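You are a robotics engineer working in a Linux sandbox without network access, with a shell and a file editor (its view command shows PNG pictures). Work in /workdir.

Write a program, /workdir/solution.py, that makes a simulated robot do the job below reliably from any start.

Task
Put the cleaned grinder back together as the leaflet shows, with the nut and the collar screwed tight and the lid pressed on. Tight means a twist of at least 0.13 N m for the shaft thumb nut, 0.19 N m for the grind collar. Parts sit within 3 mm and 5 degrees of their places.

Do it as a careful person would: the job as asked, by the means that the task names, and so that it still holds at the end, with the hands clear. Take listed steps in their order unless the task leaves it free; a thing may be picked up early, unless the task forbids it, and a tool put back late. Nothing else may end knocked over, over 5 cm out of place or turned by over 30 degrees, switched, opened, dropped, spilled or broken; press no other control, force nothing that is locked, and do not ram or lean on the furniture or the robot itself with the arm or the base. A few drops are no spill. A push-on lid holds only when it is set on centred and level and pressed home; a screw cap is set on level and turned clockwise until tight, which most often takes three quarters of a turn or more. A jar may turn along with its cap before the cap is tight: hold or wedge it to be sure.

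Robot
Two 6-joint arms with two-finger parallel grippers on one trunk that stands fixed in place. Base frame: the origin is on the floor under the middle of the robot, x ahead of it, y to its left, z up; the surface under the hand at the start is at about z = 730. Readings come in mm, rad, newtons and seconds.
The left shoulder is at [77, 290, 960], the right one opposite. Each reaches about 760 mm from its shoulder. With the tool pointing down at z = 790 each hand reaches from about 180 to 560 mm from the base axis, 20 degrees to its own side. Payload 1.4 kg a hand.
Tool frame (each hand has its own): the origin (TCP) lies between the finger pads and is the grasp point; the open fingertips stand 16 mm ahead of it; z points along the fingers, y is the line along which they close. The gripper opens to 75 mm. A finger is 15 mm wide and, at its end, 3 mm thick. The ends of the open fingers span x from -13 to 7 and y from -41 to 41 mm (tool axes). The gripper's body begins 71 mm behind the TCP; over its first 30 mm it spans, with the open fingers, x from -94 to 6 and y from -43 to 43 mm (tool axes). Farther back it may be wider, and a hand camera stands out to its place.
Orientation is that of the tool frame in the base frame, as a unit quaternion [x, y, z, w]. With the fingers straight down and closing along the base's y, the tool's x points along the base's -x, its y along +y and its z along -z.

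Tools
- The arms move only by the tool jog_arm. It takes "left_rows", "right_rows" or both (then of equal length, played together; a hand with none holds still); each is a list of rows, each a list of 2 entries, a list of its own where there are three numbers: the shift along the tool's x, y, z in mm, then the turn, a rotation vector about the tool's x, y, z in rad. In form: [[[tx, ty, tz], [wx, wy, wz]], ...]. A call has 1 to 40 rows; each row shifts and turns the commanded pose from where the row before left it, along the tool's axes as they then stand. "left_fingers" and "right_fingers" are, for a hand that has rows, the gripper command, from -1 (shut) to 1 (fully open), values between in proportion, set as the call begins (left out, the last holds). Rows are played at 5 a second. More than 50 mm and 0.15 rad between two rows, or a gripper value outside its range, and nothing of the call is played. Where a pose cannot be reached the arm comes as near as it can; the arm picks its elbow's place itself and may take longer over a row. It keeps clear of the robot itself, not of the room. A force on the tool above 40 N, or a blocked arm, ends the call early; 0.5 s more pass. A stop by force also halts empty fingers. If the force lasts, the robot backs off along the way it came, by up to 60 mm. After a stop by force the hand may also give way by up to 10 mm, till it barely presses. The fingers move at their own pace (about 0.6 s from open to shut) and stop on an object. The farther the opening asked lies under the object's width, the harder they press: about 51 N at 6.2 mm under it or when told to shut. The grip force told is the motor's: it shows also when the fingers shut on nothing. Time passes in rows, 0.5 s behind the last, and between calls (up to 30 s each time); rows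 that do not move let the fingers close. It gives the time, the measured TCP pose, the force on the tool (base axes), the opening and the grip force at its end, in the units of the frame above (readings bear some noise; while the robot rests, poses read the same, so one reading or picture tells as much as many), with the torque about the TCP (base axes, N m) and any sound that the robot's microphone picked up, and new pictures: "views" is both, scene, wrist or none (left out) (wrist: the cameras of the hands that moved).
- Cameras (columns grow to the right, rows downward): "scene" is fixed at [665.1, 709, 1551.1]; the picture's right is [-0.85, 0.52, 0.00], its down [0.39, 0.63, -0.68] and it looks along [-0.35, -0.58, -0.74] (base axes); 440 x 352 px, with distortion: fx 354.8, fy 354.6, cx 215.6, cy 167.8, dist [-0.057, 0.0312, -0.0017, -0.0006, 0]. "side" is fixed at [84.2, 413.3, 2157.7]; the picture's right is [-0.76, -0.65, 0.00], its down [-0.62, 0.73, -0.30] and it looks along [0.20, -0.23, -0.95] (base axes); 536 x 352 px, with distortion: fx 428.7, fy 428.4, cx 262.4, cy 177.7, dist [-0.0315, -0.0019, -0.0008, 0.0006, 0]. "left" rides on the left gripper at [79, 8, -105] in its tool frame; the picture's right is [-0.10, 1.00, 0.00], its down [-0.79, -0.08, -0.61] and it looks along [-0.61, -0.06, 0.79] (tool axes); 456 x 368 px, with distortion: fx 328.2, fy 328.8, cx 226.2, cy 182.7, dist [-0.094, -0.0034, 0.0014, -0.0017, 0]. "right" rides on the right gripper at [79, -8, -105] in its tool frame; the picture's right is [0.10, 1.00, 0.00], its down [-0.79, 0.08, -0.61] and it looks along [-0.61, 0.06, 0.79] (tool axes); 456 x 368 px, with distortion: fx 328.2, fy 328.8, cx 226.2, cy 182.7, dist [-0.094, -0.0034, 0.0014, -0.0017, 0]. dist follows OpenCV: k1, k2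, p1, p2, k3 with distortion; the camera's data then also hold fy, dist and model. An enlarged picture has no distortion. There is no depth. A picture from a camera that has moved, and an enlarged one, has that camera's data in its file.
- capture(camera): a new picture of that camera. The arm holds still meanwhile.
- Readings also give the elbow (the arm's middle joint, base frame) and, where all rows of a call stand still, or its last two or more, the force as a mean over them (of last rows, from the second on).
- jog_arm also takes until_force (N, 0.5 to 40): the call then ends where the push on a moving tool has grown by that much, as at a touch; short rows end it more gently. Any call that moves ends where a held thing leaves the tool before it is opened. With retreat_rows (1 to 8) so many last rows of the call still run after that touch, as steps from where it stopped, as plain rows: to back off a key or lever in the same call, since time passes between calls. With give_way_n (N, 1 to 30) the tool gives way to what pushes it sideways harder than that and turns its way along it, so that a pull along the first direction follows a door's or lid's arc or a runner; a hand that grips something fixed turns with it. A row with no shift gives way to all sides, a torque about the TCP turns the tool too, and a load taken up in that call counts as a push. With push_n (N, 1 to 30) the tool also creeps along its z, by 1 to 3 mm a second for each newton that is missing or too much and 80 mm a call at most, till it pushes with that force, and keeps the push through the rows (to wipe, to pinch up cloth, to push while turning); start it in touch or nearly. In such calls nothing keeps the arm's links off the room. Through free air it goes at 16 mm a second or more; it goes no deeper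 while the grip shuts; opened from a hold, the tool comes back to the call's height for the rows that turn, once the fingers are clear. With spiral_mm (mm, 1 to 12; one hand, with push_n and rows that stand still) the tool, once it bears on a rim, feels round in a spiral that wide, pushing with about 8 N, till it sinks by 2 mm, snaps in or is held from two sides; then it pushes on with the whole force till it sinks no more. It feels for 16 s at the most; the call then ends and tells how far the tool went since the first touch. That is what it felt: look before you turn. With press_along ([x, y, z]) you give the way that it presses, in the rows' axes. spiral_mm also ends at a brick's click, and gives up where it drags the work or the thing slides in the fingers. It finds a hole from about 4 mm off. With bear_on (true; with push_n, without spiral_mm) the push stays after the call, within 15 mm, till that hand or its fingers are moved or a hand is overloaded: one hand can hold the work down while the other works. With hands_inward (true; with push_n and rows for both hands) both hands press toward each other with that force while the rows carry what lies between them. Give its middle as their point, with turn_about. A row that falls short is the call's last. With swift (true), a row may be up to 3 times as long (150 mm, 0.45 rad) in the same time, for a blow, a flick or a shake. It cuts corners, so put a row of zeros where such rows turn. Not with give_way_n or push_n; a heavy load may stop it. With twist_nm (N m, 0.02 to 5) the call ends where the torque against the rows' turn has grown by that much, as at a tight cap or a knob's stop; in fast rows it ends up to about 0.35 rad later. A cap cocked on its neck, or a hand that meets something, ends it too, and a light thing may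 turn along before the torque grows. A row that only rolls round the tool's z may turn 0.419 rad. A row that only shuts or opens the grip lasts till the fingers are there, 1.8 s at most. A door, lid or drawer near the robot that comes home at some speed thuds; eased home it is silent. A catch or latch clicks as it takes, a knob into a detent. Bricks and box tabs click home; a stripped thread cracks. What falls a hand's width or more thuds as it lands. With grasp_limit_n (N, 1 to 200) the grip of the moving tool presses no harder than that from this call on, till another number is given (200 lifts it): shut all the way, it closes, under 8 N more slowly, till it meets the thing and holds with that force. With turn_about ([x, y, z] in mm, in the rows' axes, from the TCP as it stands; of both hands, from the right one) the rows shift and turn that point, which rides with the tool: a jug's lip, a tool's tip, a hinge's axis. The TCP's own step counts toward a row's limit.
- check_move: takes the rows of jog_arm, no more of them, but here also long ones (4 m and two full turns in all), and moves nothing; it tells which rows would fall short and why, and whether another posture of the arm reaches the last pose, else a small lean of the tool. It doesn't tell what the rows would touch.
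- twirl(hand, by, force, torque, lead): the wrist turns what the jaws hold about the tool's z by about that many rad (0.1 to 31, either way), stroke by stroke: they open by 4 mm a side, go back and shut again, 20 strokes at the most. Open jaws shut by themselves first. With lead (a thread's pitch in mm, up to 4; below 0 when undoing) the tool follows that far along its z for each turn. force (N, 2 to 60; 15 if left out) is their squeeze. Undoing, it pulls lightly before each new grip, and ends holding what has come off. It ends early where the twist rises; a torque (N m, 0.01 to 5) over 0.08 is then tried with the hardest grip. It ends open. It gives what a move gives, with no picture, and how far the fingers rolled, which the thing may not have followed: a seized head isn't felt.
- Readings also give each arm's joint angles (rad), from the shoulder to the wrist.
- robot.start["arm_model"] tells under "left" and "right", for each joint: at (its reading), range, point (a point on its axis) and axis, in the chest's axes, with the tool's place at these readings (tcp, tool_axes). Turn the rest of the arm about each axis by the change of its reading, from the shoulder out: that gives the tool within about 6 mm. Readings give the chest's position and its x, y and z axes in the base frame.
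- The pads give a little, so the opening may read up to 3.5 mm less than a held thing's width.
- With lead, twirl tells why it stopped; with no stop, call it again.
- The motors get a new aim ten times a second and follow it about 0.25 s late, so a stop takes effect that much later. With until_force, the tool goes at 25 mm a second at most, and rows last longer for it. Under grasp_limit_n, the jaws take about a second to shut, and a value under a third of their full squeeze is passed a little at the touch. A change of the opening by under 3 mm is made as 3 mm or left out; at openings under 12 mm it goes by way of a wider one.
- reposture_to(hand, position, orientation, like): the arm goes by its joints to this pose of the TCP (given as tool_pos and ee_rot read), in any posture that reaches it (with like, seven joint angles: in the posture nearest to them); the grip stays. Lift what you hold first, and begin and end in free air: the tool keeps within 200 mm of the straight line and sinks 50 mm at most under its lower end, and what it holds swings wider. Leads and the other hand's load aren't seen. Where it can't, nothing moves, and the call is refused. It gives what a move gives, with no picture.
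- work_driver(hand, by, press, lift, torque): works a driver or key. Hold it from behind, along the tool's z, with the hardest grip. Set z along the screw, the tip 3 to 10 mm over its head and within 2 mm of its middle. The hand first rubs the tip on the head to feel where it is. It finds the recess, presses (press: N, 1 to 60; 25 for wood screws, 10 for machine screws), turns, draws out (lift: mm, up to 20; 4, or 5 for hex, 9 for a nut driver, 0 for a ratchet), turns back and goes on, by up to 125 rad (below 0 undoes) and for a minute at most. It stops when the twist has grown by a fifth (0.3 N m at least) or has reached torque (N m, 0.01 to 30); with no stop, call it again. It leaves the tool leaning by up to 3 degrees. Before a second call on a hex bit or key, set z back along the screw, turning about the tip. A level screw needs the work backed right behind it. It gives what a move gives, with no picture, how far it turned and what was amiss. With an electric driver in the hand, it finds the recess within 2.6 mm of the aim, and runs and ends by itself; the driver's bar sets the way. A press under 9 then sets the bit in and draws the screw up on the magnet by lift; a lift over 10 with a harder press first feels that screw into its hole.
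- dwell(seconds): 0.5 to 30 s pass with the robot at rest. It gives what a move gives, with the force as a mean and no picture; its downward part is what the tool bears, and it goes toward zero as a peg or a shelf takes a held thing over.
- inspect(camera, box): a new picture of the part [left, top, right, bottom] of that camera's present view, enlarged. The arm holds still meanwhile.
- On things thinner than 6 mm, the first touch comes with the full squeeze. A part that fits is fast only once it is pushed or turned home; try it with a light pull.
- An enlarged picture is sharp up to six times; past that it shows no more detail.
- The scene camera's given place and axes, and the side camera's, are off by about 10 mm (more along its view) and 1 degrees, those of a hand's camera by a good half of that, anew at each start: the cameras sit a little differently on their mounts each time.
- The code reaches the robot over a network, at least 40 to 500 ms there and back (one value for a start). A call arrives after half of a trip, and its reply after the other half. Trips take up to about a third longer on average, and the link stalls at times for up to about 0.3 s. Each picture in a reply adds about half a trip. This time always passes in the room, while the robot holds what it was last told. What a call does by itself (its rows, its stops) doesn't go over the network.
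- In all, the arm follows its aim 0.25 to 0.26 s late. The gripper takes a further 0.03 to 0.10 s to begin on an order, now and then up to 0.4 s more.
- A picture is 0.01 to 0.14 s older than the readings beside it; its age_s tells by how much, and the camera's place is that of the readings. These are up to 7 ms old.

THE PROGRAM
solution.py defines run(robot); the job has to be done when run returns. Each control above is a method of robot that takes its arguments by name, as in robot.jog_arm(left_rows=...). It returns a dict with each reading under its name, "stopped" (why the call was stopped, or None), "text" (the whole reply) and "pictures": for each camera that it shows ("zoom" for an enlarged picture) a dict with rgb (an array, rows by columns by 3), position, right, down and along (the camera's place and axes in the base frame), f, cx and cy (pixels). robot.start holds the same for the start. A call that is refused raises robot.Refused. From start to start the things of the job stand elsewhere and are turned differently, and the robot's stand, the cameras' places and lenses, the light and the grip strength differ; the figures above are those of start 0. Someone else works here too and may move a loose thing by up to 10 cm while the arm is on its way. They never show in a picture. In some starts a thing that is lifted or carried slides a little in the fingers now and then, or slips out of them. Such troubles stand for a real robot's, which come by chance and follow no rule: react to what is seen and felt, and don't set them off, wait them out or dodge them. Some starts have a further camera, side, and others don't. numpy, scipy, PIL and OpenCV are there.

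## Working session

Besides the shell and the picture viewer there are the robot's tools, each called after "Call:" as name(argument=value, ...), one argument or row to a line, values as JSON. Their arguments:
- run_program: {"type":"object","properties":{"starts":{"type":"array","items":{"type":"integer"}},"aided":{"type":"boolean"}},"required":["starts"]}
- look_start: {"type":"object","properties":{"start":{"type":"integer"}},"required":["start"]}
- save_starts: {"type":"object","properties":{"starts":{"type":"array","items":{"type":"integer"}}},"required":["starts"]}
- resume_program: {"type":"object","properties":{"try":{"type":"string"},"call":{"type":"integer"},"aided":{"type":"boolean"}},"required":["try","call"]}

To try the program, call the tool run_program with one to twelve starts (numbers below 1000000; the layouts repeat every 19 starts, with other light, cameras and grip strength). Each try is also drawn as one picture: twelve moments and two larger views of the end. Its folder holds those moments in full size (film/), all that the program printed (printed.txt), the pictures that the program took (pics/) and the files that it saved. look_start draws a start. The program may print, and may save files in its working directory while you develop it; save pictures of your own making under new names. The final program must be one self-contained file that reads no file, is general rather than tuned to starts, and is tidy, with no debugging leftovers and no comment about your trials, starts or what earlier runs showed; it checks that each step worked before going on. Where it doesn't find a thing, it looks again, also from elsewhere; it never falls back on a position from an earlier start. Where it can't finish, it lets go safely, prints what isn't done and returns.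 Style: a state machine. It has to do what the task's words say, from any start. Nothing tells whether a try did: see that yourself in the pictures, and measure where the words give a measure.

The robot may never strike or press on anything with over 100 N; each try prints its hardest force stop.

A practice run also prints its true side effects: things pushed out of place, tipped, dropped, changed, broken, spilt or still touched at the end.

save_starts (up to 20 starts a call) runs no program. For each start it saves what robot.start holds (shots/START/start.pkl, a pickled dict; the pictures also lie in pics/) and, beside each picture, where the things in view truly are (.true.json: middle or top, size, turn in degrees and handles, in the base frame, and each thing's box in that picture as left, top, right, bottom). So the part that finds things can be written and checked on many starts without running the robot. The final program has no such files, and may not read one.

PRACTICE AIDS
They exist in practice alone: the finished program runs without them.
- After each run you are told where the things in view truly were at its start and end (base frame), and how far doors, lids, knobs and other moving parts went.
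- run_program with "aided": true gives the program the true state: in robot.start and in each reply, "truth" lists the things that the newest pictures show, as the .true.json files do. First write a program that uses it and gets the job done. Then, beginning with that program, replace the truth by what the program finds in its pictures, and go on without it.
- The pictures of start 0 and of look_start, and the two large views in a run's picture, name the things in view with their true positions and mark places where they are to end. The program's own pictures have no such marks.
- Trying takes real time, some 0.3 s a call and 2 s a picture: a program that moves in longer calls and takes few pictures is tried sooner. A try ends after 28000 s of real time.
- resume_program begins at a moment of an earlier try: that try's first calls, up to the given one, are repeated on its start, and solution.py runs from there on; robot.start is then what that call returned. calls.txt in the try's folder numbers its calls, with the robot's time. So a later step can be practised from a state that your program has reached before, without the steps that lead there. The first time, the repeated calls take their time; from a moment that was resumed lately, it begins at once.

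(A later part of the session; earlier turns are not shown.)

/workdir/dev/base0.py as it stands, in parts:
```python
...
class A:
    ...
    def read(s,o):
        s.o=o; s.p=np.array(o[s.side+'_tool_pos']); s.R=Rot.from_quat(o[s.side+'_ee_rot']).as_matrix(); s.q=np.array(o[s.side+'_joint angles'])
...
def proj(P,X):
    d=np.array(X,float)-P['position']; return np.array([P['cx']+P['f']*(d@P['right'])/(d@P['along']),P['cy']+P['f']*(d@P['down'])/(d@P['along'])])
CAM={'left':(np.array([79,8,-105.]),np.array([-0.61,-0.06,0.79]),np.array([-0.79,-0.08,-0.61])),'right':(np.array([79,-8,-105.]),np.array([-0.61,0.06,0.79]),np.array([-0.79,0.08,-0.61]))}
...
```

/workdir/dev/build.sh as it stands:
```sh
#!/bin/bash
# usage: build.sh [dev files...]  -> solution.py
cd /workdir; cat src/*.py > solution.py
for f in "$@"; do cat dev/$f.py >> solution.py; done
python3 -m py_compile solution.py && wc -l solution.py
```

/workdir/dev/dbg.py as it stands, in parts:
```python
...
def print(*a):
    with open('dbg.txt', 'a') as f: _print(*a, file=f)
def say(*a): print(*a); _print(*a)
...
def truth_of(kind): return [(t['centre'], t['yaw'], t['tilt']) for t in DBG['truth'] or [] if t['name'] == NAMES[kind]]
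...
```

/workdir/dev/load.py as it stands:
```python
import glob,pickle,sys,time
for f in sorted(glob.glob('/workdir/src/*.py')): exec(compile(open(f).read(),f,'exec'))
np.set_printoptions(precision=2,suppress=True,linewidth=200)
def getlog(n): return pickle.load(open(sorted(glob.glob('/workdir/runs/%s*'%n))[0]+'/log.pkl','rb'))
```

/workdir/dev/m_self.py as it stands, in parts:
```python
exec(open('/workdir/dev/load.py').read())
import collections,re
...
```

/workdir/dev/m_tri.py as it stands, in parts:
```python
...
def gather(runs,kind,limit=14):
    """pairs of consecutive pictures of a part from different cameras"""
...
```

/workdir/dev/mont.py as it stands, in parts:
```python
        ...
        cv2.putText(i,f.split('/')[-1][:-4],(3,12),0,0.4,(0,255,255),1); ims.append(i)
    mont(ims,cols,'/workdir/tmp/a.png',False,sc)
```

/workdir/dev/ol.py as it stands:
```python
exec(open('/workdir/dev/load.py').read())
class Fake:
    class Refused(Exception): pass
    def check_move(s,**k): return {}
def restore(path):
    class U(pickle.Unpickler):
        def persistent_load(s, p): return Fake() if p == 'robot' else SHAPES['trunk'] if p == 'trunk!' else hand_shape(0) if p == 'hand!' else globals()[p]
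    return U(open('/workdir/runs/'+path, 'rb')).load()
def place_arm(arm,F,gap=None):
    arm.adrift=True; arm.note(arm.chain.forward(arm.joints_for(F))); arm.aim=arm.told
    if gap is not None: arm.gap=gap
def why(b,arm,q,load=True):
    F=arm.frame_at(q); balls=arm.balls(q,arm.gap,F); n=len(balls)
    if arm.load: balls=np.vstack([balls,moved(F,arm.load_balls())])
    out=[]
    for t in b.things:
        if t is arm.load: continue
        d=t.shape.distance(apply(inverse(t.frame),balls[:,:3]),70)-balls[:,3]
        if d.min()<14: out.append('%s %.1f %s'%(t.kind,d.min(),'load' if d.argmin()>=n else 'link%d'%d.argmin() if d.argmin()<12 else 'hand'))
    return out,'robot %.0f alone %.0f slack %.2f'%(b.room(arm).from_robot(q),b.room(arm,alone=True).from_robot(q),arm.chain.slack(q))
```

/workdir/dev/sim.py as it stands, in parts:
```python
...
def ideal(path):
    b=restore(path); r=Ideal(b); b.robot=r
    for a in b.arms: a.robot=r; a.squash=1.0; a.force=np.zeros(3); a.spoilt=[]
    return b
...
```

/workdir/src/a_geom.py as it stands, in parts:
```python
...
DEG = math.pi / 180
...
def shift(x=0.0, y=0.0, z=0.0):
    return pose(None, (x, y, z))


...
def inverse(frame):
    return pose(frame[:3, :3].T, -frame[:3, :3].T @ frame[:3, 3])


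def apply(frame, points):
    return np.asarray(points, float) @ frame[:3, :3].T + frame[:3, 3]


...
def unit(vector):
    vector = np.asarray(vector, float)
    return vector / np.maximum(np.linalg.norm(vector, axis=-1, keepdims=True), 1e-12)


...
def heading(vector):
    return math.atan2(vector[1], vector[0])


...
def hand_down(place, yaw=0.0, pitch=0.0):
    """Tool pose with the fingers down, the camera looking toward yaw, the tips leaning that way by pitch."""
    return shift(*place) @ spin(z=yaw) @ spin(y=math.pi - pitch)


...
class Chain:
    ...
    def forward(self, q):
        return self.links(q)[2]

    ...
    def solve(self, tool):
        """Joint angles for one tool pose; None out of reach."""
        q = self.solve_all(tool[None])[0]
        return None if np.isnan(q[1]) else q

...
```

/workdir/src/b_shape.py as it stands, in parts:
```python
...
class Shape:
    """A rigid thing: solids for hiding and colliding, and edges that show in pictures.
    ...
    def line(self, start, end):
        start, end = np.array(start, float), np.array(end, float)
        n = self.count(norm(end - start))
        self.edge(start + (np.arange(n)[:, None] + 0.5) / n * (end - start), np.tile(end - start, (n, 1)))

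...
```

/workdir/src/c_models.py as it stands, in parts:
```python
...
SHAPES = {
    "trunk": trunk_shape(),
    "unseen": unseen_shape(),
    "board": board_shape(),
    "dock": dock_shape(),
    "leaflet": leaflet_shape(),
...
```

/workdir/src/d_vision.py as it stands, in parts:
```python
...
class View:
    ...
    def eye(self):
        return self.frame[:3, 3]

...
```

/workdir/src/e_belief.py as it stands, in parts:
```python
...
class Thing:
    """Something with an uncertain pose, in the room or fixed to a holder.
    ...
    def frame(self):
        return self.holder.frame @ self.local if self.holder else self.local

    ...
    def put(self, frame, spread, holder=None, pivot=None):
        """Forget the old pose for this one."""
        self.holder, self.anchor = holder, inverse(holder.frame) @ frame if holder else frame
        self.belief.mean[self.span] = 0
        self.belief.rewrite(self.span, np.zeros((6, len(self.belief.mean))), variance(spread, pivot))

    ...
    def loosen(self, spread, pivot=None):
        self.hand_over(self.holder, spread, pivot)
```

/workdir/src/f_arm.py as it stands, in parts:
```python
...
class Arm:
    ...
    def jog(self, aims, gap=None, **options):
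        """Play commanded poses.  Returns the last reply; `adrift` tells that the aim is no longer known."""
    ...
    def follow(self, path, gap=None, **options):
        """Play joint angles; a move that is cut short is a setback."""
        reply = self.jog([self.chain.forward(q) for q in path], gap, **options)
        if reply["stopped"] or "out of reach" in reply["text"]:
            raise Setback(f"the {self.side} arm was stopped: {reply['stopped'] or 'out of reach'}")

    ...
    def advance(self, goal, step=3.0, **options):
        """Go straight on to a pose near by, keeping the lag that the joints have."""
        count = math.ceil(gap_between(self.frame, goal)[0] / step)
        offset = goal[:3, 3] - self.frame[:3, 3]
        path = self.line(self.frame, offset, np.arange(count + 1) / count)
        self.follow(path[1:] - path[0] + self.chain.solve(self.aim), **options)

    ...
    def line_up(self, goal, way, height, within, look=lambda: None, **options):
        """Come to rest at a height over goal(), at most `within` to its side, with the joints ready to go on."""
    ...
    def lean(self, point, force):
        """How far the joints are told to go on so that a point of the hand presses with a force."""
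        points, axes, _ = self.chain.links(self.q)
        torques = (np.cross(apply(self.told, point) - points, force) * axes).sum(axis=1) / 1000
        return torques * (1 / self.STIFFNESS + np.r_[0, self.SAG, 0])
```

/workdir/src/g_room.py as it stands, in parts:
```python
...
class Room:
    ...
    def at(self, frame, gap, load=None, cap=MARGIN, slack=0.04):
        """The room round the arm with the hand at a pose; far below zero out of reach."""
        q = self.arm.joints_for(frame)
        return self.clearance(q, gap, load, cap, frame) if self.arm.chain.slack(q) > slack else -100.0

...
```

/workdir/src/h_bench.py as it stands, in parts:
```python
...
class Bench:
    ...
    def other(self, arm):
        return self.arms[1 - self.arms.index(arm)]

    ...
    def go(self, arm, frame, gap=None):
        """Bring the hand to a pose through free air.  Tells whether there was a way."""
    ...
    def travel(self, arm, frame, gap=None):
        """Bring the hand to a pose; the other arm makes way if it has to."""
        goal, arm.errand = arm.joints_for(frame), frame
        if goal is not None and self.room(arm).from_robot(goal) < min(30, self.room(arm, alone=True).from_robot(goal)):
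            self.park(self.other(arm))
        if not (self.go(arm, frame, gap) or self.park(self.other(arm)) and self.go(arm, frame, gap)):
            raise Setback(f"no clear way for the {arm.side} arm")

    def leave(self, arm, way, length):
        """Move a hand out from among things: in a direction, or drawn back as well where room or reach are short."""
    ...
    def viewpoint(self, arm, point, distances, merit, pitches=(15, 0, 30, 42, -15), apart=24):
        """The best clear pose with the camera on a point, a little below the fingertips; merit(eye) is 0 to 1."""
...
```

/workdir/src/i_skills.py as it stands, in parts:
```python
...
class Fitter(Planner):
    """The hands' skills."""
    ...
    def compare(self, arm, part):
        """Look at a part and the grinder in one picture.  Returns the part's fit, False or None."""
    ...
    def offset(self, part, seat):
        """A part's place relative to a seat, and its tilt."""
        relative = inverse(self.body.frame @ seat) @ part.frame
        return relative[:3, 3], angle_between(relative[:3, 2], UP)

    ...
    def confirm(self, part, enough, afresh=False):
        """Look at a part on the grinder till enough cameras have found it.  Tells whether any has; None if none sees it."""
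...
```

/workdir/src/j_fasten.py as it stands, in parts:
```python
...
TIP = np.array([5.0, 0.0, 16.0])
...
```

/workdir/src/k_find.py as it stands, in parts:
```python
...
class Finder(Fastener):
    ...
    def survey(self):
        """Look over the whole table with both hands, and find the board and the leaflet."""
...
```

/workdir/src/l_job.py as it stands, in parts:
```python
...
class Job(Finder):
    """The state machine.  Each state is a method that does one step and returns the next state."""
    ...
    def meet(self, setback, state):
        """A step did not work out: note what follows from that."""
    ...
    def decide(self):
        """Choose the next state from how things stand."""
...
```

View /workdir/runs/042_start16/film.png

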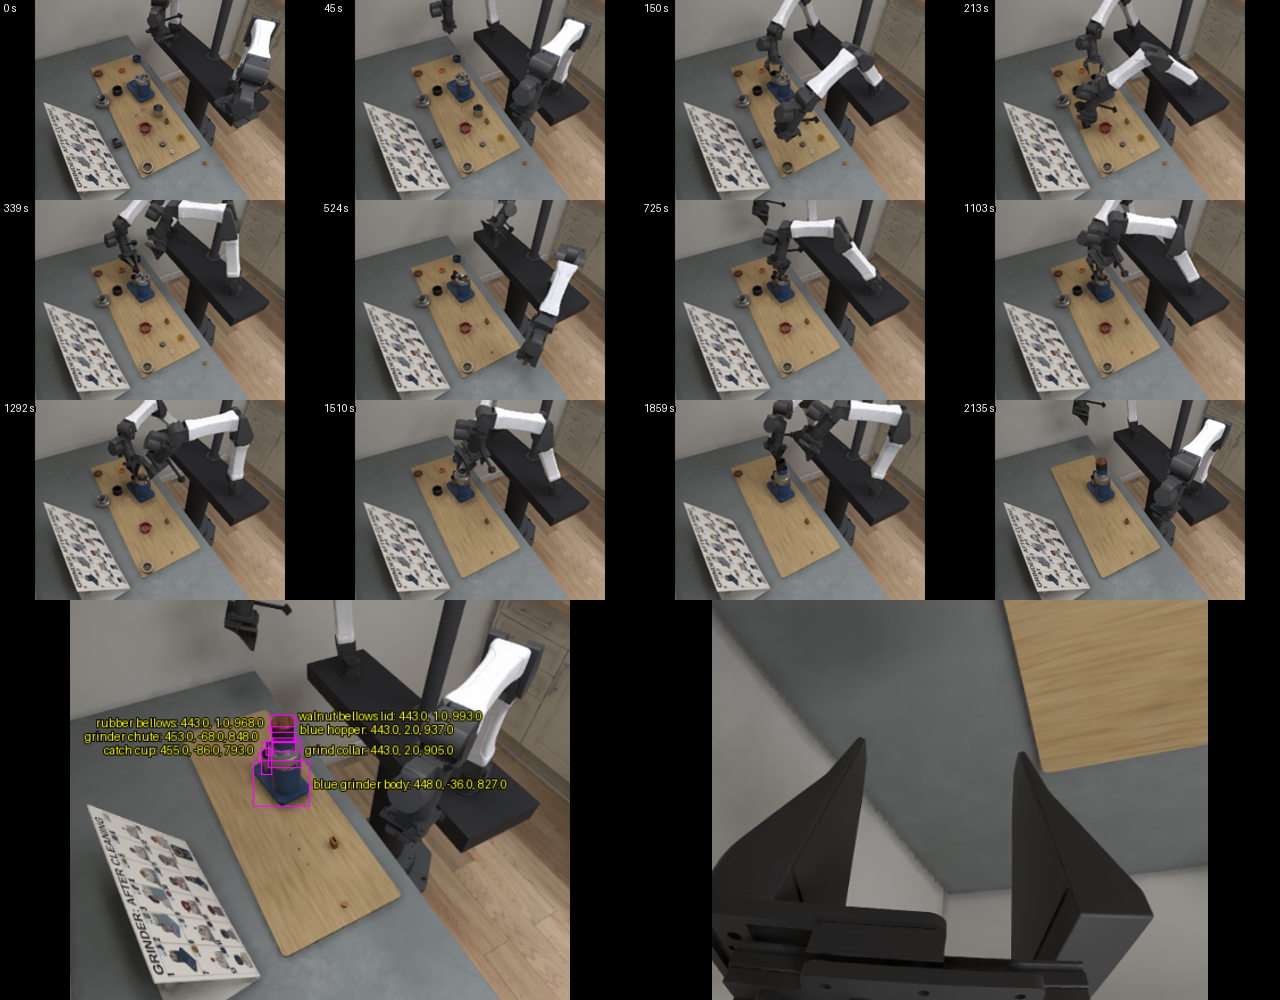

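```bash
cd /workdir && export OMP_NUM_THREADS=1 OPENBLAS_NUM_THREADS=1 && cat > tmp/lidv.py <<'E'
exec(open('/workdir/dev/load.py').read())
rows=[]
for s in (9,11,16,13,3,14):
    L=[e for e in pickle.load(open('/workdir/runs/042_start%d/log.pkl'%s,'rb')) if e['kind']=='lid']
    row=[]
    for e in L[-5:]:
        p=e['pic']; im=cv2.imdecode(p['jpg'],1)[...,::-1]
        R=np.c_[p['right'],p['down'],p['along']]; c=(apply(e['frame'],(0,0,5))-p['position'])@R; u=c[:2]/c[2]*p['f']+(p['cx'],p['cy']); k=p['f']/c[2]
        z=3.4/k; M=np.array([[-z,0,130+z*u[0]],[0,-z,85+z*u[1]]])
        o=cv2.warpAffine(np.ascontiguousarray(im),M,(260,170),flags=cv2.INTER_CUBIC); o=(255*(o/255.)**0.6).astype(np.uint8)
        t=[t for t in e['truth'] if 'lid' in t['name']]
        cv2.putText(o,'%d p%d %s'%(s,e['n'],t[0]['centre'][2] if t else ''),(2,14),0,0.5,(0,255,255),1); row.append(o)
    rows.append(np.hstack(row))
cv2.imwrite('/workdir/tmp/a.png',np.vstack(rows))
print(t)
E
python3 tmp/lidv.py; for s in 3 14; do awk '/^== seat lid/{f=1} f' runs/042_start$s/dbg.txt | grep -E '^==|offset' | cut -c1-100 | tr '\n' ';'; echo; done
```

```text
[]
== seat lid [c864 t1236 r2043];   offset [-0.83  2.14  8.01] tilt 0.7;   offset [-0.5   1.27  3.15] tilt 0.5;   offset [-0.   -0.19  2.55] tilt 0.3;   offset [-0.09  0.17  2.56] tilt 0.3;   offset [-0.33  1.09  2.59] tilt 0.3;   offset [ 0.4  -0.13  2.77] tilt 0.3;   offset [-0.02  0.73  2.46] tilt 0.5;== check lid [c895 t1291 r2223];   offset [-0.14  0.63  2.39] tilt 0.7;== press_lid lid [c897 t1291 r2225];== verify lid [c910 t1317 r2272];   offset [-0.01  0.95  2.19] tilt 0.7;== choose None [c911 t1317 r2273];== finish None [c911 t1317 r2273];
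== seat lid [c798 t1101 r1657];   offset [-0.15  1.01  7.26] tilt 0.7;   offset [ 0.26 -0.22  3.07] tilt 0.5;   offset [ 0.23 -0.66  2.12] tilt 0.3;   offset [-0.22 -0.51  1.96] tilt 1.2;== check lid [c814 t1123 r1693];   offset [-0.22 -0.49  1.67] tilt 0.6;== press_lid lid [c816 t1123 r1695];== verify lid [c825 t1139 r1733];   offset [-0.29 -0.5   1.73] tilt 0.7;== choose None [c827 t1139 r1735];== finish None [c827 t1139 r1735];
```

View /workdir/tmp/a.png

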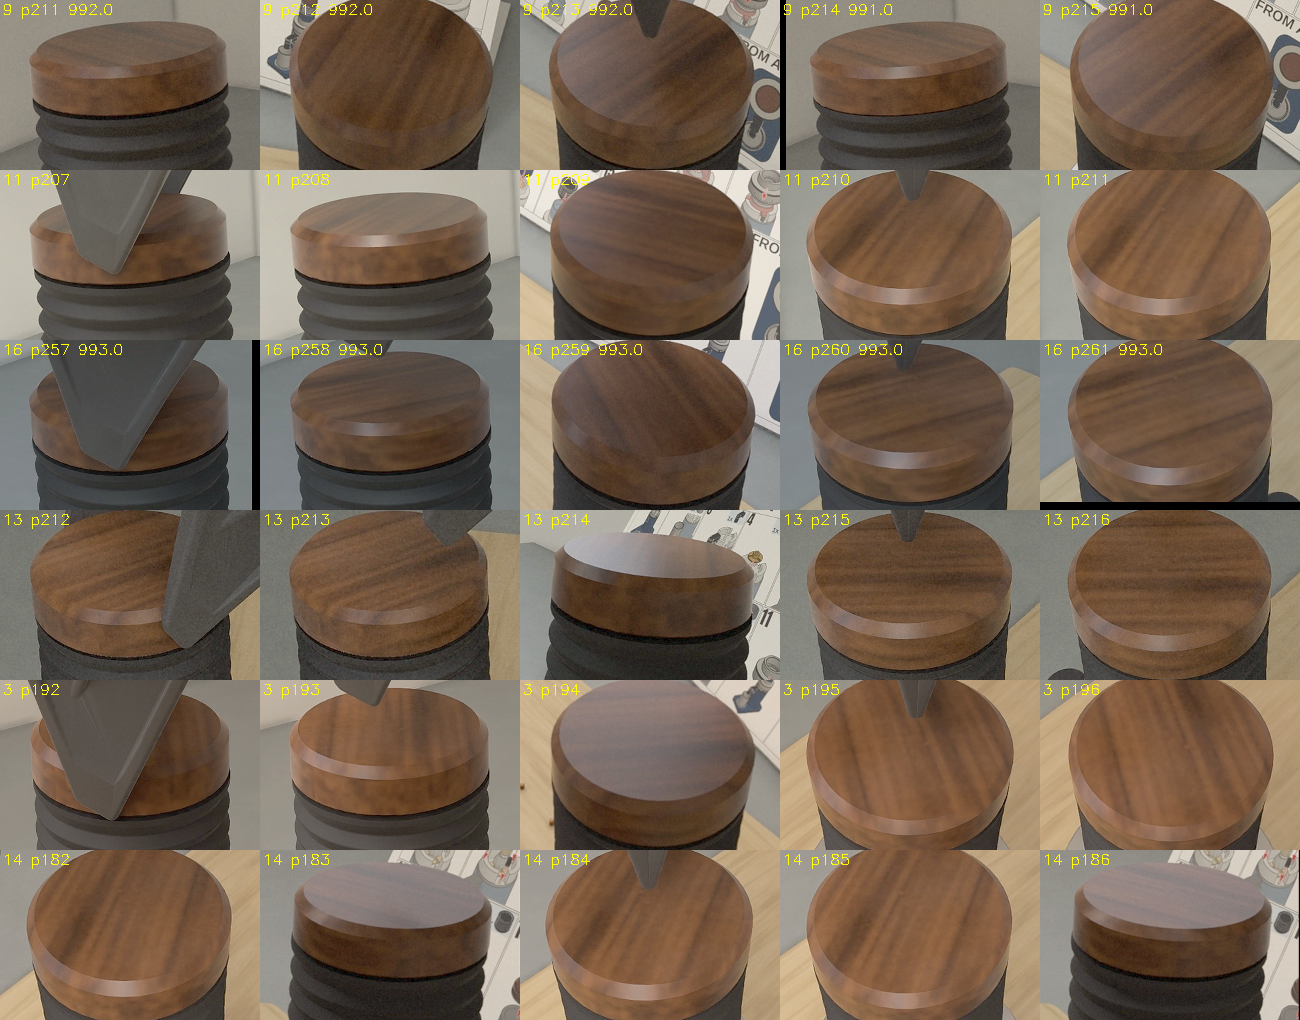

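```bash
cd /workdir && cat src/e_belief.py | sed -n 1,130p; grep -n "class Shape" -A28 src/b_shape.py; grep -n "def edges" -A32 src/d_vision.py
```

```text
# ---------------------------------------------------------------- what is known, and how well

def adjoint(frame):
    """Takes a small shift and turn in a frame's own axes to those of the frame that it is given in."""
    turn, place = frame[:3, :3], frame[:3, 3]
    result = np.zeros((6, 6))
    result[:3, :3] = result[3:, 3:] = turn
    result[:3, 3:] = np.cross(place, turn.T).T
    return result


def untwist(frame):
    return np.r_[frame[:3, 3], rotvec(frame)]


def variance(spread, pivot=None):
    """Covariance from spreads; those of a pose may be given for turns about a point, or in the axes of a frame."""
    cov = np.diag(np.square(np.asarray(spread, float)))
    if pivot is None:
        return cov
    change = adjoint(pivot if np.ndim(pivot) == 2 else shift(*pivot))
    return change @ cov @ change.T


class Belief:
    """One Kalman filter over the errors of both arms and cameras and the poses of all things."""

    def __init__(self):
        self.mean, self.cov = np.zeros(0), np.zeros((0, 0))

    def add(self, mean, spread):
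        span = slice(len(self.mean), len(self.mean) + len(mean))
        self.mean, self.cov = np.r_[self.mean, mean], linalg.block_diag(self.cov, variance(spread))
        return span

    def rewrite(self, span, jacobian, noise):
        """The errors in a span become this mix of the present ones, with some fresh noise."""
        cross = jacobian @ self.cov
        own = cross @ jacobian.T + noise
        self.cov[span], self.cov[:, span] = cross, cross.T
        self.cov[span, span] = own

    def fade(self, span, kept, spread):
        """A drifting error keeps only a share of itself."""
        self.mean[span] *= kept
        self.rewrite(span, kept * np.eye(len(self.mean))[span], (1 - kept ** 2) * variance(spread))

    def constrain(self, jacobian, miss, spread):
        """Learn that a mix of the errors should grow by `miss`."""
        cross = jacobian @ self.cov
        gain = np.linalg.solve(cross @ jacobian.T + variance(spread), cross).T
        self.mean = self.mean + gain @ miss
        self.cov = self.cov - gain @ cross

    def doubt(self, thing, origin, ray=np.zeros(3)):
        """Covariance of one pose as seen from another."""
        jacobian = thing.jacobian_from(origin, ray)
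        return jacobian @ self.cov @ jacobian.T

    def observe(self, thing, camera, ray, seen, info, noise):
        """Take in a pose, seen along a ray, that was fitted under this filter's own prediction plus `noise`."""
        start = self.mean.copy()
        for _ in range(3):
            jacobian = thing.jacobian_from(camera, ray)
            cross = jacobian @ self.cov
            total = cross @ jacobian.T + noise
            miss = untwist(inverse(thing.apparent(ray)) @ camera.frame @ seen) + jacobian @ (self.mean - start)
            self.mean = start + cross.T @ np.linalg.solve(total, miss)
        cov = self.cov - cross.T @ np.linalg.solve(np.eye(6) + info @ total, info) @ cross
        self.cov = (cov + cov.T) / 2


class Thing:
    """Something with an uncertain pose, in the room or fixed to a holder.

    Its model may be a little too large or too small, so that it seems farther or nearer than it is.
    """

    def __init__(self, belief, kind, local, spread, holder=None):
        self.belief, self.kind, self.anchor, self.holder = belief, kind, local, holder
        self.span = belief.add(np.zeros(6), spread)
        self.size = belief.add([0], [0.002 + 0.3 / norm(self.shape.high - self.shape.low) if kind in SHAPES else 0.001])

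    @property
    def shape(self):
        return SHAPES[self.kind]

    @property
    def local(self):
        return self.anchor @ twist(self.belief.mean[self.span])

    @property
    def frame(self):
        return self.holder.frame @ self.local if self.holder else self.local

    @property
    def middle(self):
        return apply(self.frame, (self.shape.low + self.shape.high) / 2)

    def apparent(self, ray):
        """The pose that it seems to have to a camera whose ray to it, in its own axes, is this one."""
        return self.frame @ shift(*(ray * self.belief.mean[self.size]))

    def jacobian(self):
        """How the pose, in its own axes, depends on the filter's errors."""
        result = np.eye(len(self.belief.mean))[self.span]
        return result + adjoint(inverse(self.local)) @ self.holder.jacobian() if self.holder else result

    def jacobian_from(self, origin, ray=np.zeros(3)):
        result = self.jacobian()
        result[:3, self.size] = ray[:, None]
        return result - adjoint(inverse(self.frame) @ origin.frame) @ origin.jacobian() if origin else result

    def put(self, frame, spread, holder=None, pivot=None):
        """Forget the old pose for this one."""
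        self.holder, self.anchor = holder, inverse(holder.frame) @ frame if holder else frame
        self.belief.mean[self.span] = 0
        self.belief.rewrite(self.span, np.zeros((6, len(self.belief.mean))), variance(spread, pivot))

    def hand_over(self, holder, spread, pivot=None):
        """From now on it is fixed to another holder; it may have shifted by `spread` meanwhile."""
        frame, jacobian = self.frame, self.jacobian_from(holder)
        self.holder, self.anchor = holder, inverse(holder.frame) @ frame if holder else frame
        self.belief.mean[self.span] = 0
        self.belief.rewrite(self.span, jacobian, variance(spread, pivot))

    def loosen(self, spread, pivot=None):
        self.hand_over(self.holder, spread, pivot)
47:class Shape:
48-    """A rigid thing: solids for hiding and colliding, and edges that show in pictures.
49-
50-    It looks the same after a turn by `period` about its z; 0 stands for any turn.
51-    """
52-
53-    def __init__(self, spacing=1.5, period=0.0):
54-        self.spacing, self.period = spacing, period
55-        self.solids, self.flanks = [], []
56-        self.points, self.tangents = np.zeros((0, 3)), np.zeros((0, 3))
57-        self.low, self.high = np.full(3, np.inf), np.full(3, -np.inf)
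58-
59-    def solid(self, distance, low, high):
60-        self.solids.append((distance, np.array(low, float), np.array(high, float)))
61-        self.low, self.high = np.minimum(self.low, low), np.maximum(self.high, high)
62-
63-    def edge(self, points, tangents):
64-        self.points = np.vstack([self.points, points])
65-        self.tangents = np.vstack([self.tangents, unit(tangents)])
66-
67-    def count(self, length):
68-        return max(2, round(length / self.spacing))
69-
70-    def line(self, start, end):
71-        start, end = np.array(start, float), np.array(end, float)
72-        n = self.count(norm(end - start))
73-        self.edge(start + (np.arange(n)[:, None] + 0.5) / n * (end - start), np.tile(end - start, (n, 1)))
74-
75-    def circle(self, radius, z, centre=(0, 0), arc=(0, 2 * math.pi)):
103:    def edges(self, shape, frame, covers=(), border=2, most=1500):
104-        """The shape's edges that show, in its own frame."""
105-        eye = apply(inverse(frame), self.eye)
106-        points, tangents = shape.edges_from(eye)
107-        placed = apply(frame, points)
108-        uv, _, stretch = self.normals(placed, tangents @ frame[:3, :3].T)
109-        keep = self.holds(uv, border) & (stretch > 0.3 * self.scale(placed))
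110-        keep &= np.cumsum(keep) % (1 + keep.sum() // most) == 0
111-        keep[keep] = ~shape.hides(points[keep], eye)
112-        keep[keep] = ~hidden_by(covers, placed[keep], self.eye)
113-        return points[keep], tangents[keep]
114-
115-    def response(self, shrink):
116-        """For each direction, how much edge there is at or next to each pixel of the shrunk picture."""
117-        if shrink not in self.responses:
118-            tone = cv2.GaussianBlur(self.tone, (0, 0), 0.3 + 0.25 * shrink)
119-            dx, dy = (cv2.Sobel(tone, cv2.CV_32F, *order, scale=1 / 8) for order in ((1, 0), (0, 1)))
120-            xx, yy, xy = (dx * dx).mean(axis=2), (dy * dy).mean(axis=2), (dx * dy).mean(axis=2)
121-            strength = np.sqrt(xx + yy)
122-            angle = 0.5 * np.arctan2(2 * xy, xx - yy)
123-            grid, across = self.pixels(1), np.stack([np.cos(angle), np.sin(angle)], -1)
124-            crest = (strength >= sample(strength, grid + across)) & (strength >= sample(strength, grid - across))
125-            strength = crest * strength ** 2 / (strength ** 2 + 2.5 ** 2)
126-            maps = []
127-            for k in range(self.BINS):
128-                layer = strength * np.maximum(np.cos(2 * angle - 2 * math.pi * k / self.BINS), 0) ** 3
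129-                layer = cv2.dilate(layer.astype(np.float32), np.ones((shrink | 1, shrink | 1)))[::shrink, ::shrink]
130-                layer = np.maximum(layer, 0.7 * cv2.dilate(layer, np.ones((3, 3))))
131-                maps.append(layer - 0.6 * cv2.blur(layer, (13, 13)))
132-            self.responses[shrink] = np.array(maps)
133-        return self.responses[shrink]
134-
135-    def slide(self, points, tangents, reach, shrink=2):
```

```bash
cd /workdir && export OMP_NUM_THREADS=1 OPENBLAS_NUM_THREADS=1 && cat > dev/x.py <<'E'

LIMIT = 900
SHAPES['ghost'] = Shape(); SHAPES['ghost'].line((0, 0, 215), (1, 0, 215)); SHAPES['ghost'].low, SHAPES['ghost'].high = np.array([-30., -30, 0]), np.array([30., 30, 200])
def lid_test(b):
    bell, lid = (next(p for p in b.parts if p.kind == k) for k in ('bellows', 'lid'))
    ghost = Thing(b.belief, 'ghost', np.eye(4), [1] * 6); ghost.put(bell.frame @ shift(z=-209.2), (3, 3, .3, .003, .003, .01), None, (0, 0, 209.2))
    bell.put(bell.frame, (.1, .1, .1, .001, .001, .01), ghost); b.body = ghost; b.part = lid
    for _ in range(8):
        st = b.decide()
        if st == b.check: break
        try: st()
        except Setback as e: b.meet(e, st)()
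    b.confirm(lid, 2); seat = shift(z=242.2); way = ghost.frame[:3, 2]
    def tell(tag, arm, cam):
        lid.loosen((.5, .5, 3, .02, .02, .01)); b.compare(cam, lid)
        say('%s F %s handz %.1f lid %s tilt %.1f true %s %s' % (tag, arm.force, apply(arm.frame, TIP)[2], b.offset(lid, seat)[0], b.offset(lid, seat)[1] / DEG, [t[0][2] for t in truth_of('lid')], [t[0][2] for t in truth_of('bellows')]))
        return b.offset(lid, seat)[0][2]
    def approach(dx, dy):
        top, choices = apply(lid.local, (0, 0, 18)) + (dx, dy, 0), []
        for arm, pitch in itertools.product(b.arms, np.arange(5, 65, 5) * DEG):
            local = hand_down(top, heading(-apply(inverse(ghost.frame), arm.chain.base)), pitch) @ shift(*-TIP)
            room = b.room(arm, [lid], alone=True)
            if all(room.at(shift(*(h * way)) @ ghost.frame @ local, 0, slack=0.1) > 3 for h in (-5, 32)): choices.append((pitch, arm.side == 'left', arm, local))
        _, _, arm, local = min(choices)
        b.travel(arm, shift(*(32 * way)) @ ghost.frame @ local, 0)
        w = b.other(arm)
        if not DBG.get('posted'):
            fr = b.viewpoint(w, lid.middle, (250, 300, 350), lambda eye: float(np.clip(1.6 - 2 * unit(eye - lid.middle)[2], 0.3, 1)), (45, 35, 25), 45)
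            DBG['posted'] = fr is not None and b.go(w, fr, 75)
        arm.line_up(lambda: ghost.frame @ local, way, 10, 1.5, lambda: b.compare(arm, lid))
        cam = w if DBG['posted'] else arm
        tell('hover', arm, cam)
        arm.advance(shift(*(-3 * way)) @ ghost.frame @ local)
        return arm, cam
    def steps(arm, cam, forces, look=True):
        touch = arm.chain.solve(arm.aim)
        for f in forces:
            path = np.linspace(arm.chain.solve(arm.aim), touch + arm.lean(TIP, -f * way), 6)[[1, 2, 3, 4, 5, 5, 5]]
            arm.jog([arm.chain.forward(q) for q in path])
            if look: tell('ask %d' % f, arm, cam)
            if arm.adrift or arm.force[2] > 35: break
        F = arm.force
        if not arm.adrift: arm.follow(np.linspace(arm.chain.solve(arm.aim), touch, 10)[1:])
        b.leave(arm, way, 30)
        return tell('after %s' % F, arm, cam)
    if steps(*approach(0, 0), (8, 14, 20, 26, 32, 37, 41, 44)) < 0.7: return
    arm, cam = approach(0, 0)
    r = arm.jog([arm.aim] * 25, push_n=30); tell('push_n', arm, cam); print(r['text']); b.leave(arm, way, 40)
    if tell('after push_n', arm, cam) < 0.7: return
    for d in ((16, 0), (-16, 0), (0, 16), (0, -16)):
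        if steps(*approach(*d), (14, 28, 36), False) < 0.7: return
def work(robot):
    b = Job(robot); b.survey(); b.gather(); lid_test(b)
E
dev/build.sh dbg e_common e_job x && cat > tmp/t4.py <<'E'
exec(open('/workdir/dev/sim.py').read())
DBG={}; say=print; truth_of=lambda k:[]
src=open('/workdir/dev/x.py').read(); exec(src)
b=ideal('042_start11/cp_00.pkl'); b.robot.fz=3
_o=Fitter.offset
Fitter.offset=lambda s,p,seat:(_o(s,p,seat)[0]+(0,0,1),0.)
lid_test(b)
E
timeout 500 python3 tmp/t4.py 2>&1 | tail -30
```

```text
3129 solution.py
   grasp right cost 1.2 width 57.0 pad [ 0.   0.  11.5] pitch 13
hover F [0 0 3] handz 803.4 lid [ 0.   -0.    3.36] tilt 0.0 true [] []
ask 8 F [0 0 3] handz 773.2 lid [ 0.   -0.    3.36] tilt 0.0 true [] []
ask 14 F [0 0 3] handz 760.9 lid [ 0.   -0.    3.36] tilt 0.0 true [] []
ask 20 F [0 0 3] handz 748.8 lid [ 0.   -0.    3.36] tilt 0.0 true [] []
ask 26 F [0 0 3] handz 737.1 lid [ 0.   -0.    3.36] tilt 0.0 true [] []
ask 32 F [0 0 3] handz 725.6 lid [ 0.   -0.    3.36] tilt 0.0 true [] []
ask 37 F [0 0 3] handz 716.4 lid [ 0.   -0.    3.36] tilt 0.0 true [] []
ask 41 F [0 0 3] handz 709.1 lid [ 0.   -0.    3.36] tilt 0.0 true [] []
ask 44 F [0 0 3] handz 703.9 lid [ 0.   -0.    3.36] tilt 0.0 true [] []
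after [0 0 3] F [0 0 3] handz 823.4 lid [ 0.   -0.    3.36] tilt 0.0 true [] []
hover F [0 0 3] handz 803.4 lid [ 0.   -0.    3.36] tilt 0.0 true [] []
push_n F [0 0 3] handz 790.9 lid [-0.   -0.    3.36] tilt 0.0 true [] []

after push_n F [0 0 3] handz 833.4 lid [-0.   -0.    3.36] tilt 0.0 true [] []
hover F [0 0 3] handz 803.5 lid [-0.   -0.    3.36] tilt 0.0 true [] []
after [0 0 3] F [0 0 3] handz 823.5 lid [-0.   -0.    3.36] tilt 0.0 true [] []
hover F [0 0 3] handz 803.4 lid [-0.   -0.    3.36] tilt 0.0 true [] []
after [0 0 3] F [0 0 3] handz 823.2 lid [-0.   -0.    3.36] tilt 0.0 true [] []
hover F [0 0 3] handz 803.4 lid [-0.   -0.    3.36] tilt 0.0 true [] []
after [0 0 3] F [0 0 3] handz 823.4 lid [-0.   -0.    3.36] tilt 0.0 true [] []
hover F [0 0 3] handz 803.4 lid [-0.   -0.    3.36] tilt 0.0 true [] []
after [0 0 3] F [0 0 3] handz 823.3 lid [-0.   -0.    3.36] tilt 0.0 true [] []
```

Call:
run_program(
  starts=[3,11,14,16],
  aided=true,
)

```text
start 3: the program ran to its end; ended at 189 s after 135 calls; force stops 0; side effects: none; picture: runs/043_start3/film.png
truly, at the start (base frame, mm): blue grinder body middle [286.0, 77.0, 822.0], turned -86.0 degrees; catch cup middle [345.0, 211.0, 769.0], turned 178.0 degrees; grinder chute middle [260.0, 258.0, 757.0], turned 22.0 degrees; brass sweeper middle [311.0, 603.0, 736.0], turned 32.0 degrees; cone burr middle [230.0, 364.0, 744.0], turned -80.0 degrees; white spacer middle [380.0, 470.0, 750.0], turned -90.0 degrees; carrier spring middle [446.0, 339.0, 747.0], turned -164.0 degrees; carrier spring middle [434.0, 221.0, 747.0], turned 31.0 degrees; carrier spring middle [499.0, 285.0, 747.0], turned 176.0 degrees; red burr carrier middle [487.0, 222.0, 752.0], turned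 -89.0 degrees; ring burr middle [436.0, 512.0, 751.0], turned 156.0 degrees; orange bean guard middle [546.0, -207.0, 755.0], turned 74.0 degrees; blue hopper middle [307.0, -318.0, 758.0], turned -91.0 degrees; rubber bellows middle [413.0, -107.0, 759.0], turned 75.0 degrees; shaft thumb nut middle [341.0, 422.0, 746.0], turned 95.0 degrees; grind collar middle [462.0, 14.0, 762.0], turned 60.0 degrees
truly, at the end (base frame, mm): blue grinder body middle [286.0, 77.0, 822.0], turned -86.0 degrees; catch cup middle [345.0, 211.0, 769.0], turned 178.0 degrees; grinder chute middle [260.0, 258.0, 757.0], turned 22.0 degrees; brass sweeper middle [311.0, 603.0, 736.0], turned 32.0 degrees; cone burr middle [230.0, 364.0, 744.0], turned -80.0 degrees; white spacer middle [380.0, 470.0, 750.0], turned -90.0 degrees; carrier spring middle [446.0, 339.0, 747.0], turned -164.0 degrees; carrier spring middle [434.0, 221.0, 747.0], turned 31.0 degrees; carrier spring middle [499.0, 285.0, 747.0], turned 176.0 degrees; red burr carrier middle [487.0, 222.0, 752.0], turned -89.0 degrees; ring burr middle [436.0, 512.0, 751.0], turned 156.0 degrees; orange bean guard middle [546.0, -207.0, 755.0], turned 74.0 degrees; blue hopper middle [307.0, -318.0, 758.0], turned -91.0 degrees; rubber bellows middle [413.0, -107.0, 759.0], turned 75.0 degrees; shaft thumb nut middle [341.0, 422.0, 746.0], turned 95.0 degrees; grind collar middle [462.0, 14.0, 762.0], turned 60.0 degrees
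hover F [ 0.6 -0.2 -0.3] handz 803.1 lid [-0.18  0.39  1.71] tilt 0.4 true [] [759.0]
ask 8 F [-1.  -1.   9.3] handz 792.7 lid [0.12 0.37 0.43] tilt 0.5 true [] [759.0]
ask 14 F [ 1.1 -0.5 17. ] handz 792.4 lid [0.21 0.33 0.43] tilt 0.5 true [] [759.0]
ask 20 F [-2.6 -0.2 21.6] handz 792.0 lid [0.25 0.31 0.46] tilt 0.5 true [] [759.0]
ask 26 F [-2.9  0.1 28.4] handz 791.7 lid [0.36 0.31 0.39] tilt 0.5 true [] [759.0]
ask 32 F [-1.2 -1.2 33.5] handz 786.9 lid [0.32 0.31 0.36] tilt 0.5 true [] [759.0]
ask 37 F [-3.9 -1.  38.1] handz 786.7 lid [0.45 0.28 0.27] tilt 0.5 true [] [759.0]
after [-3.9 -1.  38.1] F [ 0.2  0.2 -1. ] handz 822.0 lid [0.1  0.35 0.61] tilt 0.5 true [] [759.0]
[c135 t189 r315]

start 11: the program ran to its end; ended at 160 s after 115 calls; force stops 0; side effects: none; picture: runs/043_start11/film.png
truly, at the start (base frame, mm): blue grinder body middle [377.0, -5.0, 827.0], turned -90.0 degrees; catch cup middle [352.0, 194.0, 769.0], turned -95.0 degrees; grinder chute middle [494.0, -8.0, 757.0], turned 177.0 degrees; brass sweeper middle [221.0, 369.0, 741.0], turned 139.0 degrees; cone burr middle [314.0, 322.0, 748.0], turned -79.0 degrees; white spacer middle [380.0, 370.0, 750.0], turned -90.0 degrees; carrier spring middle [339.0, 262.0, 747.0], turned -48.0 degrees; carrier spring middle [455.0, 119.0, 747.0], turned 48.0 degrees; carrier spring middle [389.0, 141.0, 747.0], turned -172.0 degrees; red burr carrier middle [482.0, 179.0, 752.0], turned -169.0 degrees; ring burr middle [492.0, 410.0, 751.0], turned -111.0 degrees; orange bean guard middle [227.0, -267.0, 751.0], turned 127.0 degrees; blue hopper middle [357.0, -307.0, 758.0], turned -165.0 degrees; rubber bellows middle [435.0, -216.0, 759.0], turned 87.0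 degrees; shaft thumb nut middle [222.0, 292.0, 736.0], turned -46.0 degrees; grind collar middle [328.0, -134.0, 762.0], turned -72.0 degrees
truly, at the end (base frame, mm): blue grinder body middle [377.0, -5.0, 827.0], turned -90.0 degrees; catch cup middle [352.0, 194.0, 769.0], turned -95.0 degrees; grinder chute middle [494.0, -8.0, 757.0], turned 177.0 degrees; brass sweeper middle [221.0, 369.0, 741.0], turned 139.0 degrees; cone burr middle [314.0, 322.0, 748.0], turned -79.0 degrees; white spacer middle [380.0, 370.0, 750.0], turned -90.0 degrees; carrier spring middle [339.0, 262.0, 747.0], turned -48.0 degrees; carrier spring middle [455.0, 119.0, 747.0], turned 48.0 degrees; carrier spring middle [389.0, 141.0, 747.0], turned -172.0 degrees; red burr carrier middle [482.0, 179.0, 752.0], turned -169.0 degrees; ring burr middle [492.0, 410.0, 751.0], turned -111.0 degrees; orange bean guard middle [227.0, -267.0, 751.0], turned 127.0 degrees; blue hopper middle [314.0, -244.0, 758.0], turned -166.0 degrees; rubber bellows middle [435.0, -216.0, 759.0], turned 87.0 degrees; shaft thumb nut middle [222.0, 292.0, 736.0], turned -46.0 degrees; grind collar middle [328.0, -134.0, 762.0], turned -72.0 degrees
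hover F [-0.2 -0.5  0.8] handz 802.8 lid [0.28 0.16 1.59] tilt 0.7 true [] [759.0]
ask 8 F [ 1.1  0.1 10.8] handz 791.6 lid [0.32 0.2  1.26] tilt 0.6 true [] [759.0]
ask 14 F [ 0.8  1.  14.7] handz 789.7 lid [ 0.17 -0.02  0.21] tilt 0.6 true [] [759.0]
ask 20 F [-0.5 -0.1 20. ] handz 788.7 lid [ 0.15 -0.15  0.18] tilt 0.6 true [] [759.0]
ask 26 F [-0.3  0.5 26.5] handz 787.1 lid [ 0.19 -0.22  0.09] tilt 0.6 true [] [759.0]
ask 32 F [ 0.8  0.8 31.5] handz 782.3 lid [ 0.27 -0.24 -0.  ] tilt 0.6 true [] [759.0]
ask 37 F [ 0.7  0.3 36.1] handz 781.5 lid [ 0.32 -0.3  -0.09] tilt 0.6 true [] [759.0]
after [ 0.7  0.3 36.1] F [ 2.8  1.2 -0.1] handz 821.1 lid [ 0.28 -0.35  0.07] tilt 0.5 true [] [759.0]
[c115 t159 r257]

start 14: the program ran to its end; ended at 157 s after 127 calls; force stops 0; side effects: none; picture: runs/043_start14/film.png
truly, at the start (base frame, mm): blue grinder body middle [321.0, 93.0, 827.0], turned -110.0 degrees; catch cup middle [300.0, 225.0, 769.0], turned -90.0 degrees; grinder chute middle [243.0, 271.0, 757.0], turned 176.0 degrees; brass sweeper middle [373.0, 574.0, 736.0], turned -82.0 degrees; cone burr middle [566.0, 379.0, 746.0], turned -89.0 degrees; white spacer middle [380.0, 470.0, 750.0], turned -90.0 degrees; carrier spring middle [365.0, 222.0, 747.0], turned -23.0 degrees; carrier spring middle [372.0, 356.0, 747.0], turned 131.0 degrees; carrier spring middle [463.0, 154.0, 747.0], turned -176.0 degrees; red burr carrier middle [505.0, 250.0, 752.0], turned -104.0 degrees; ring burr middle [454.0, 391.0, 751.0], turned 36.0 degrees; orange bean guard middle [268.0, -219.0, 755.0], turned -137.0 degrees; blue hopper middle [268.0, -306.0, 758.0], turned 19.0 degrees; rubber bellows middle [417.0, -61.0, 759.0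], turned 146.0 degrees; shaft thumb nut middle [441.0, 501.0, 746.0], turned -114.0 degrees; grind collar middle [315.0, -55.0, 762.0], turned -90.0 degrees
truly, at the end (base frame, mm): blue grinder body middle [321.0, 93.0, 827.0], turned -110.0 degrees; catch cup middle [300.0, 225.0, 769.0], turned -90.0 degrees; grinder chute middle [243.0, 271.0, 757.0], turned 176.0 degrees; brass sweeper middle [373.0, 574.0, 736.0], turned -82.0 degrees; cone burr middle [566.0, 379.0, 746.0], turned -89.0 degrees; white spacer middle [380.0, 470.0, 750.0], turned -90.0 degrees; carrier spring middle [365.0, 222.0, 747.0], turned -23.0 degrees; carrier spring middle [372.0, 356.0, 747.0], turned 131.0 degrees; carrier spring middle [463.0, 154.0, 747.0], turned -176.0 degrees; red burr carrier middle [505.0, 250.0, 752.0], turned -104.0 degrees; ring burr middle [454.0, 391.0, 751.0], turned 36.0 degrees; orange bean guard middle [268.0, -219.0, 755.0], turned -137.0 degrees; blue hopper middle [268.0, -306.0, 758.0], turned 19.0 degrees; rubber bellows middle [417.0, -61.0, 759.0], turned 146.0 degrees; shaft thumb nut middle [441.0, 501.0, 746.0], turned -114.0 degrees; grind collar middle [315.0, -55.0, 762.0], turned -90.0 degrees
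hover F [ 0.5 -1.2  0.8] handz 803.1 lid [-0.    0.15  0.97] tilt 0.4 true [] [759.0]
ask 8 F [ 0.2  0.3 10.8] handz 792.8 lid [0.18 0.07 0.74] tilt 0.2 true [] [759.0]
ask 14 F [-0.2  0.4 15.5] handz 790.7 lid [0.23 0.05 0.25] tilt 0.2 true [] [759.0]
ask 20 F [ 0.1 -0.3 21.6] handz 790.0 lid [0.27 0.   0.2 ] tilt 0.2 true [] [759.0]
ask 26 F [-1.1  0.4 26.9] handz 788.1 lid [0.25 0.   0.26] tilt 0.2 true [] [759.0]
ask 32 F [-0.2 -0.4 31.4] handz 783.0 lid [0.28 0.03 0.29] tilt 0.2 true [] [759.0]
ask 37 F [ 0.  -0.9 37.6] handz 782.6 lid [0.34 0.03 0.24] tilt 0.2 true [] [759.0]
after [ 0.  -0.9 37.6] F [-1.7 -0.7 -1.5] handz 822.1 lid [0.05 0.15 0.65] tilt 0.2 true [] [759.0]
[c127 t157 r263]

start 16: the program ran to its end; ended at 200 s after 138 calls; force stops 0; side effects: none; picture: runs/043_start16/film.png
truly, at the start (base frame, mm): blue grinder body middle [448.0, -36.0, 827.0], turned 7.0 degrees; catch cup middle [431.0, 167.0, 769.0], turned 116.0 degrees; grinder chute middle [691.0, 231.0, 741.0], turned 160.0 degrees; brass sweeper middle [396.0, 350.0, 746.0], turned 139.0 degrees; cone burr middle [496.0, 340.0, 748.0], turned -108.0 degrees; white spacer middle [475.0, 398.0, 750.0], turned -89.0 degrees; carrier spring middle [470.0, 246.0, 747.0], turned 86.0 degrees; red burr carrier middle [528.0, 221.0, 752.0], turned 88.0 degrees; ring burr middle [612.0, 416.0, 751.0], turned 28.0 degrees; orange bean guard middle [484.0, -263.0, 755.0], turned 146.0 degrees; blue hopper middle [353.0, -312.0, 758.0], turned 12.0 degrees; rubber bellows middle [576.0, -85.0, 759.0], turned -160.0 degrees; shaft thumb nut middle [362.0, 512.0, 736.0], turned 33.0 degrees; grind collar middle [676.0, -52.0, 760.0], turned 84.0 degrees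; walnut bellows lid middle [636.0, -301.0, 749.0], turned -153.0 degrees; grinder parts board middle [501.0, 23.0, 749.0], turned -89.0 degrees
truly, at the end (base frame, mm): blue grinder body middle [448.0, -36.0, 827.0], turned 7.0 degrees; catch cup middle [431.0, 167.0, 769.0], turned 116.0 degrees; grinder chute middle [691.0, 231.0, 741.0], turned 160.0 degrees; brass sweeper middle [396.0, 350.0, 746.0], turned 139.0 degrees; cone burr middle [496.0, 340.0, 748.0], turned -108.0 degrees; white spacer middle [475.0, 398.0, 750.0], turned -89.0 degrees; red burr carrier middle [528.0, 221.0, 752.0], turned 88.0 degrees; ring burr middle [612.0, 416.0, 751.0], turned 28.0 degrees; orange bean guard middle [484.0, -263.0, 755.0], turned 146.0 degrees; blue hopper middle [353.0, -312.0, 758.0], turned 12.0 degrees; rubber bellows middle [575.0, -85.0, 759.0], turned -160.0 degrees; shaft thumb nut middle [362.0, 512.0, 736.0], turned 33.0 degrees; grind collar middle [676.0, -52.0, 760.0], turned 84.0 degrees; walnut bellows lid middle [575.0, -85.0, 782.0], turned -132.0 degrees; grinder parts board middle [501.0, 23.0, 749.0], turned -89.0 degrees; grinder leaflet middle [835.0, 262.0, 863.0], turned -83.0 degrees
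hover F [1.7 0.7 0.9] handz 803.7 lid [0.45 0.1  0.51] tilt 0.4 true [783.0] [759.0]
ask 8 F [-3.1 -0.9 10.3] handz 792.4 lid [0.77 0.22 0.24] tilt 0.5 true [783.0] [759.0]
ask 14 F [-1.8 -0.2 17.2] handz 789.9 lid [ 0.18  0.43 -0.3 ] tilt 0.5 true [782.0] [759.0]
ask 20 F [-1.  -1.1 21.6] handz 788.1 lid [ 0.18  0.19 -0.1 ] tilt 0.5 true [782.0] [759.0]
ask 26 F [-0.9 -0.7 27.7] handz 780.1 lid [ 0.19 -0.02 -0.14] tilt 0.5 true [782.0] [759.0]
ask 32 F [-3.6 -1.6 32.1] handz 778.9 lid [ 0.37 -0.21 -0.24] tilt 0.5 true [782.0] [759.0]
ask 37 F [-1.8 -0.8 37.7] handz 777.7 lid [ 0.38 -0.36 -0.28] tilt 0.5 true [782.0] [759.0]
after [-1.8 -0.8 37.7] F [-3.4 -1.4 -1.3] handz 820.4 lid [-0.01 -0.46  0.16] tilt 0.5 true [782.0] [759.0]
[c138 t200 r301]
```

```bash
cd /workdir && export OMP_NUM_THREADS=1 OPENBLAS_NUM_THREADS=1 && cat > tmp/lidv.py <<'E'
exec(open('/workdir/dev/load.py').read())
rows=[]
for s,idx in eval(sys.argv[1]):
    L=[e for e in pickle.load(open('/workdir/runs/%s/log.pkl'%s,'rb')) if e['kind']=='lid']
    row=[]
    for i in idx:
        e=L[i]; p=e['pic']; im=cv2.imdecode(p['jpg'],1)[...,::-1]
        R=np.c_[p['right'],p['down'],p['along']]; c0=apply(e['frame'],(0,0,5)); c0=c0+28*unit((p['position']-c0)*(1,1,0))
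        c=(c0-p['position'])@R; u=c[:2]/c[2]*p['f']+(p['cx'],p['cy']); k=p['f']/c[2]
        z=4.2/k; M=np.array([[-z,0,130+z*u[0]],[0,-z,105+z*u[1]]])
        o=cv2.warpAffine(np.ascontiguousarray(im),M,(260,150),flags=cv2.INTER_CUBIC); o=(255*(o/255.)**0.5).astype(np.uint8)
        t=[t for t in e['truth'] if 'lid' in t['name']]
        cv2.putText(o,'%s p%d %s'%(s[9:],e['n'],t[0]['centre'][2] if t else ''),(2,14),0,0.5,(0,255,255),1); row.append(o)
    rows.append(np.hstack(row))
cv2.imwrite('/workdir/tmp/a.png',np.vstack(rows))
E
python3 tmp/lidv.py "[('043_start%d'%s,(-8,-7,-6,-2,-1)) for s in (3,11,14,16)]+[('042_start6',(-10,-7,-4,-2,-1)),('042_start17',(-62,-61,-59,-58,-2))]"
```

```text
(no output)
```

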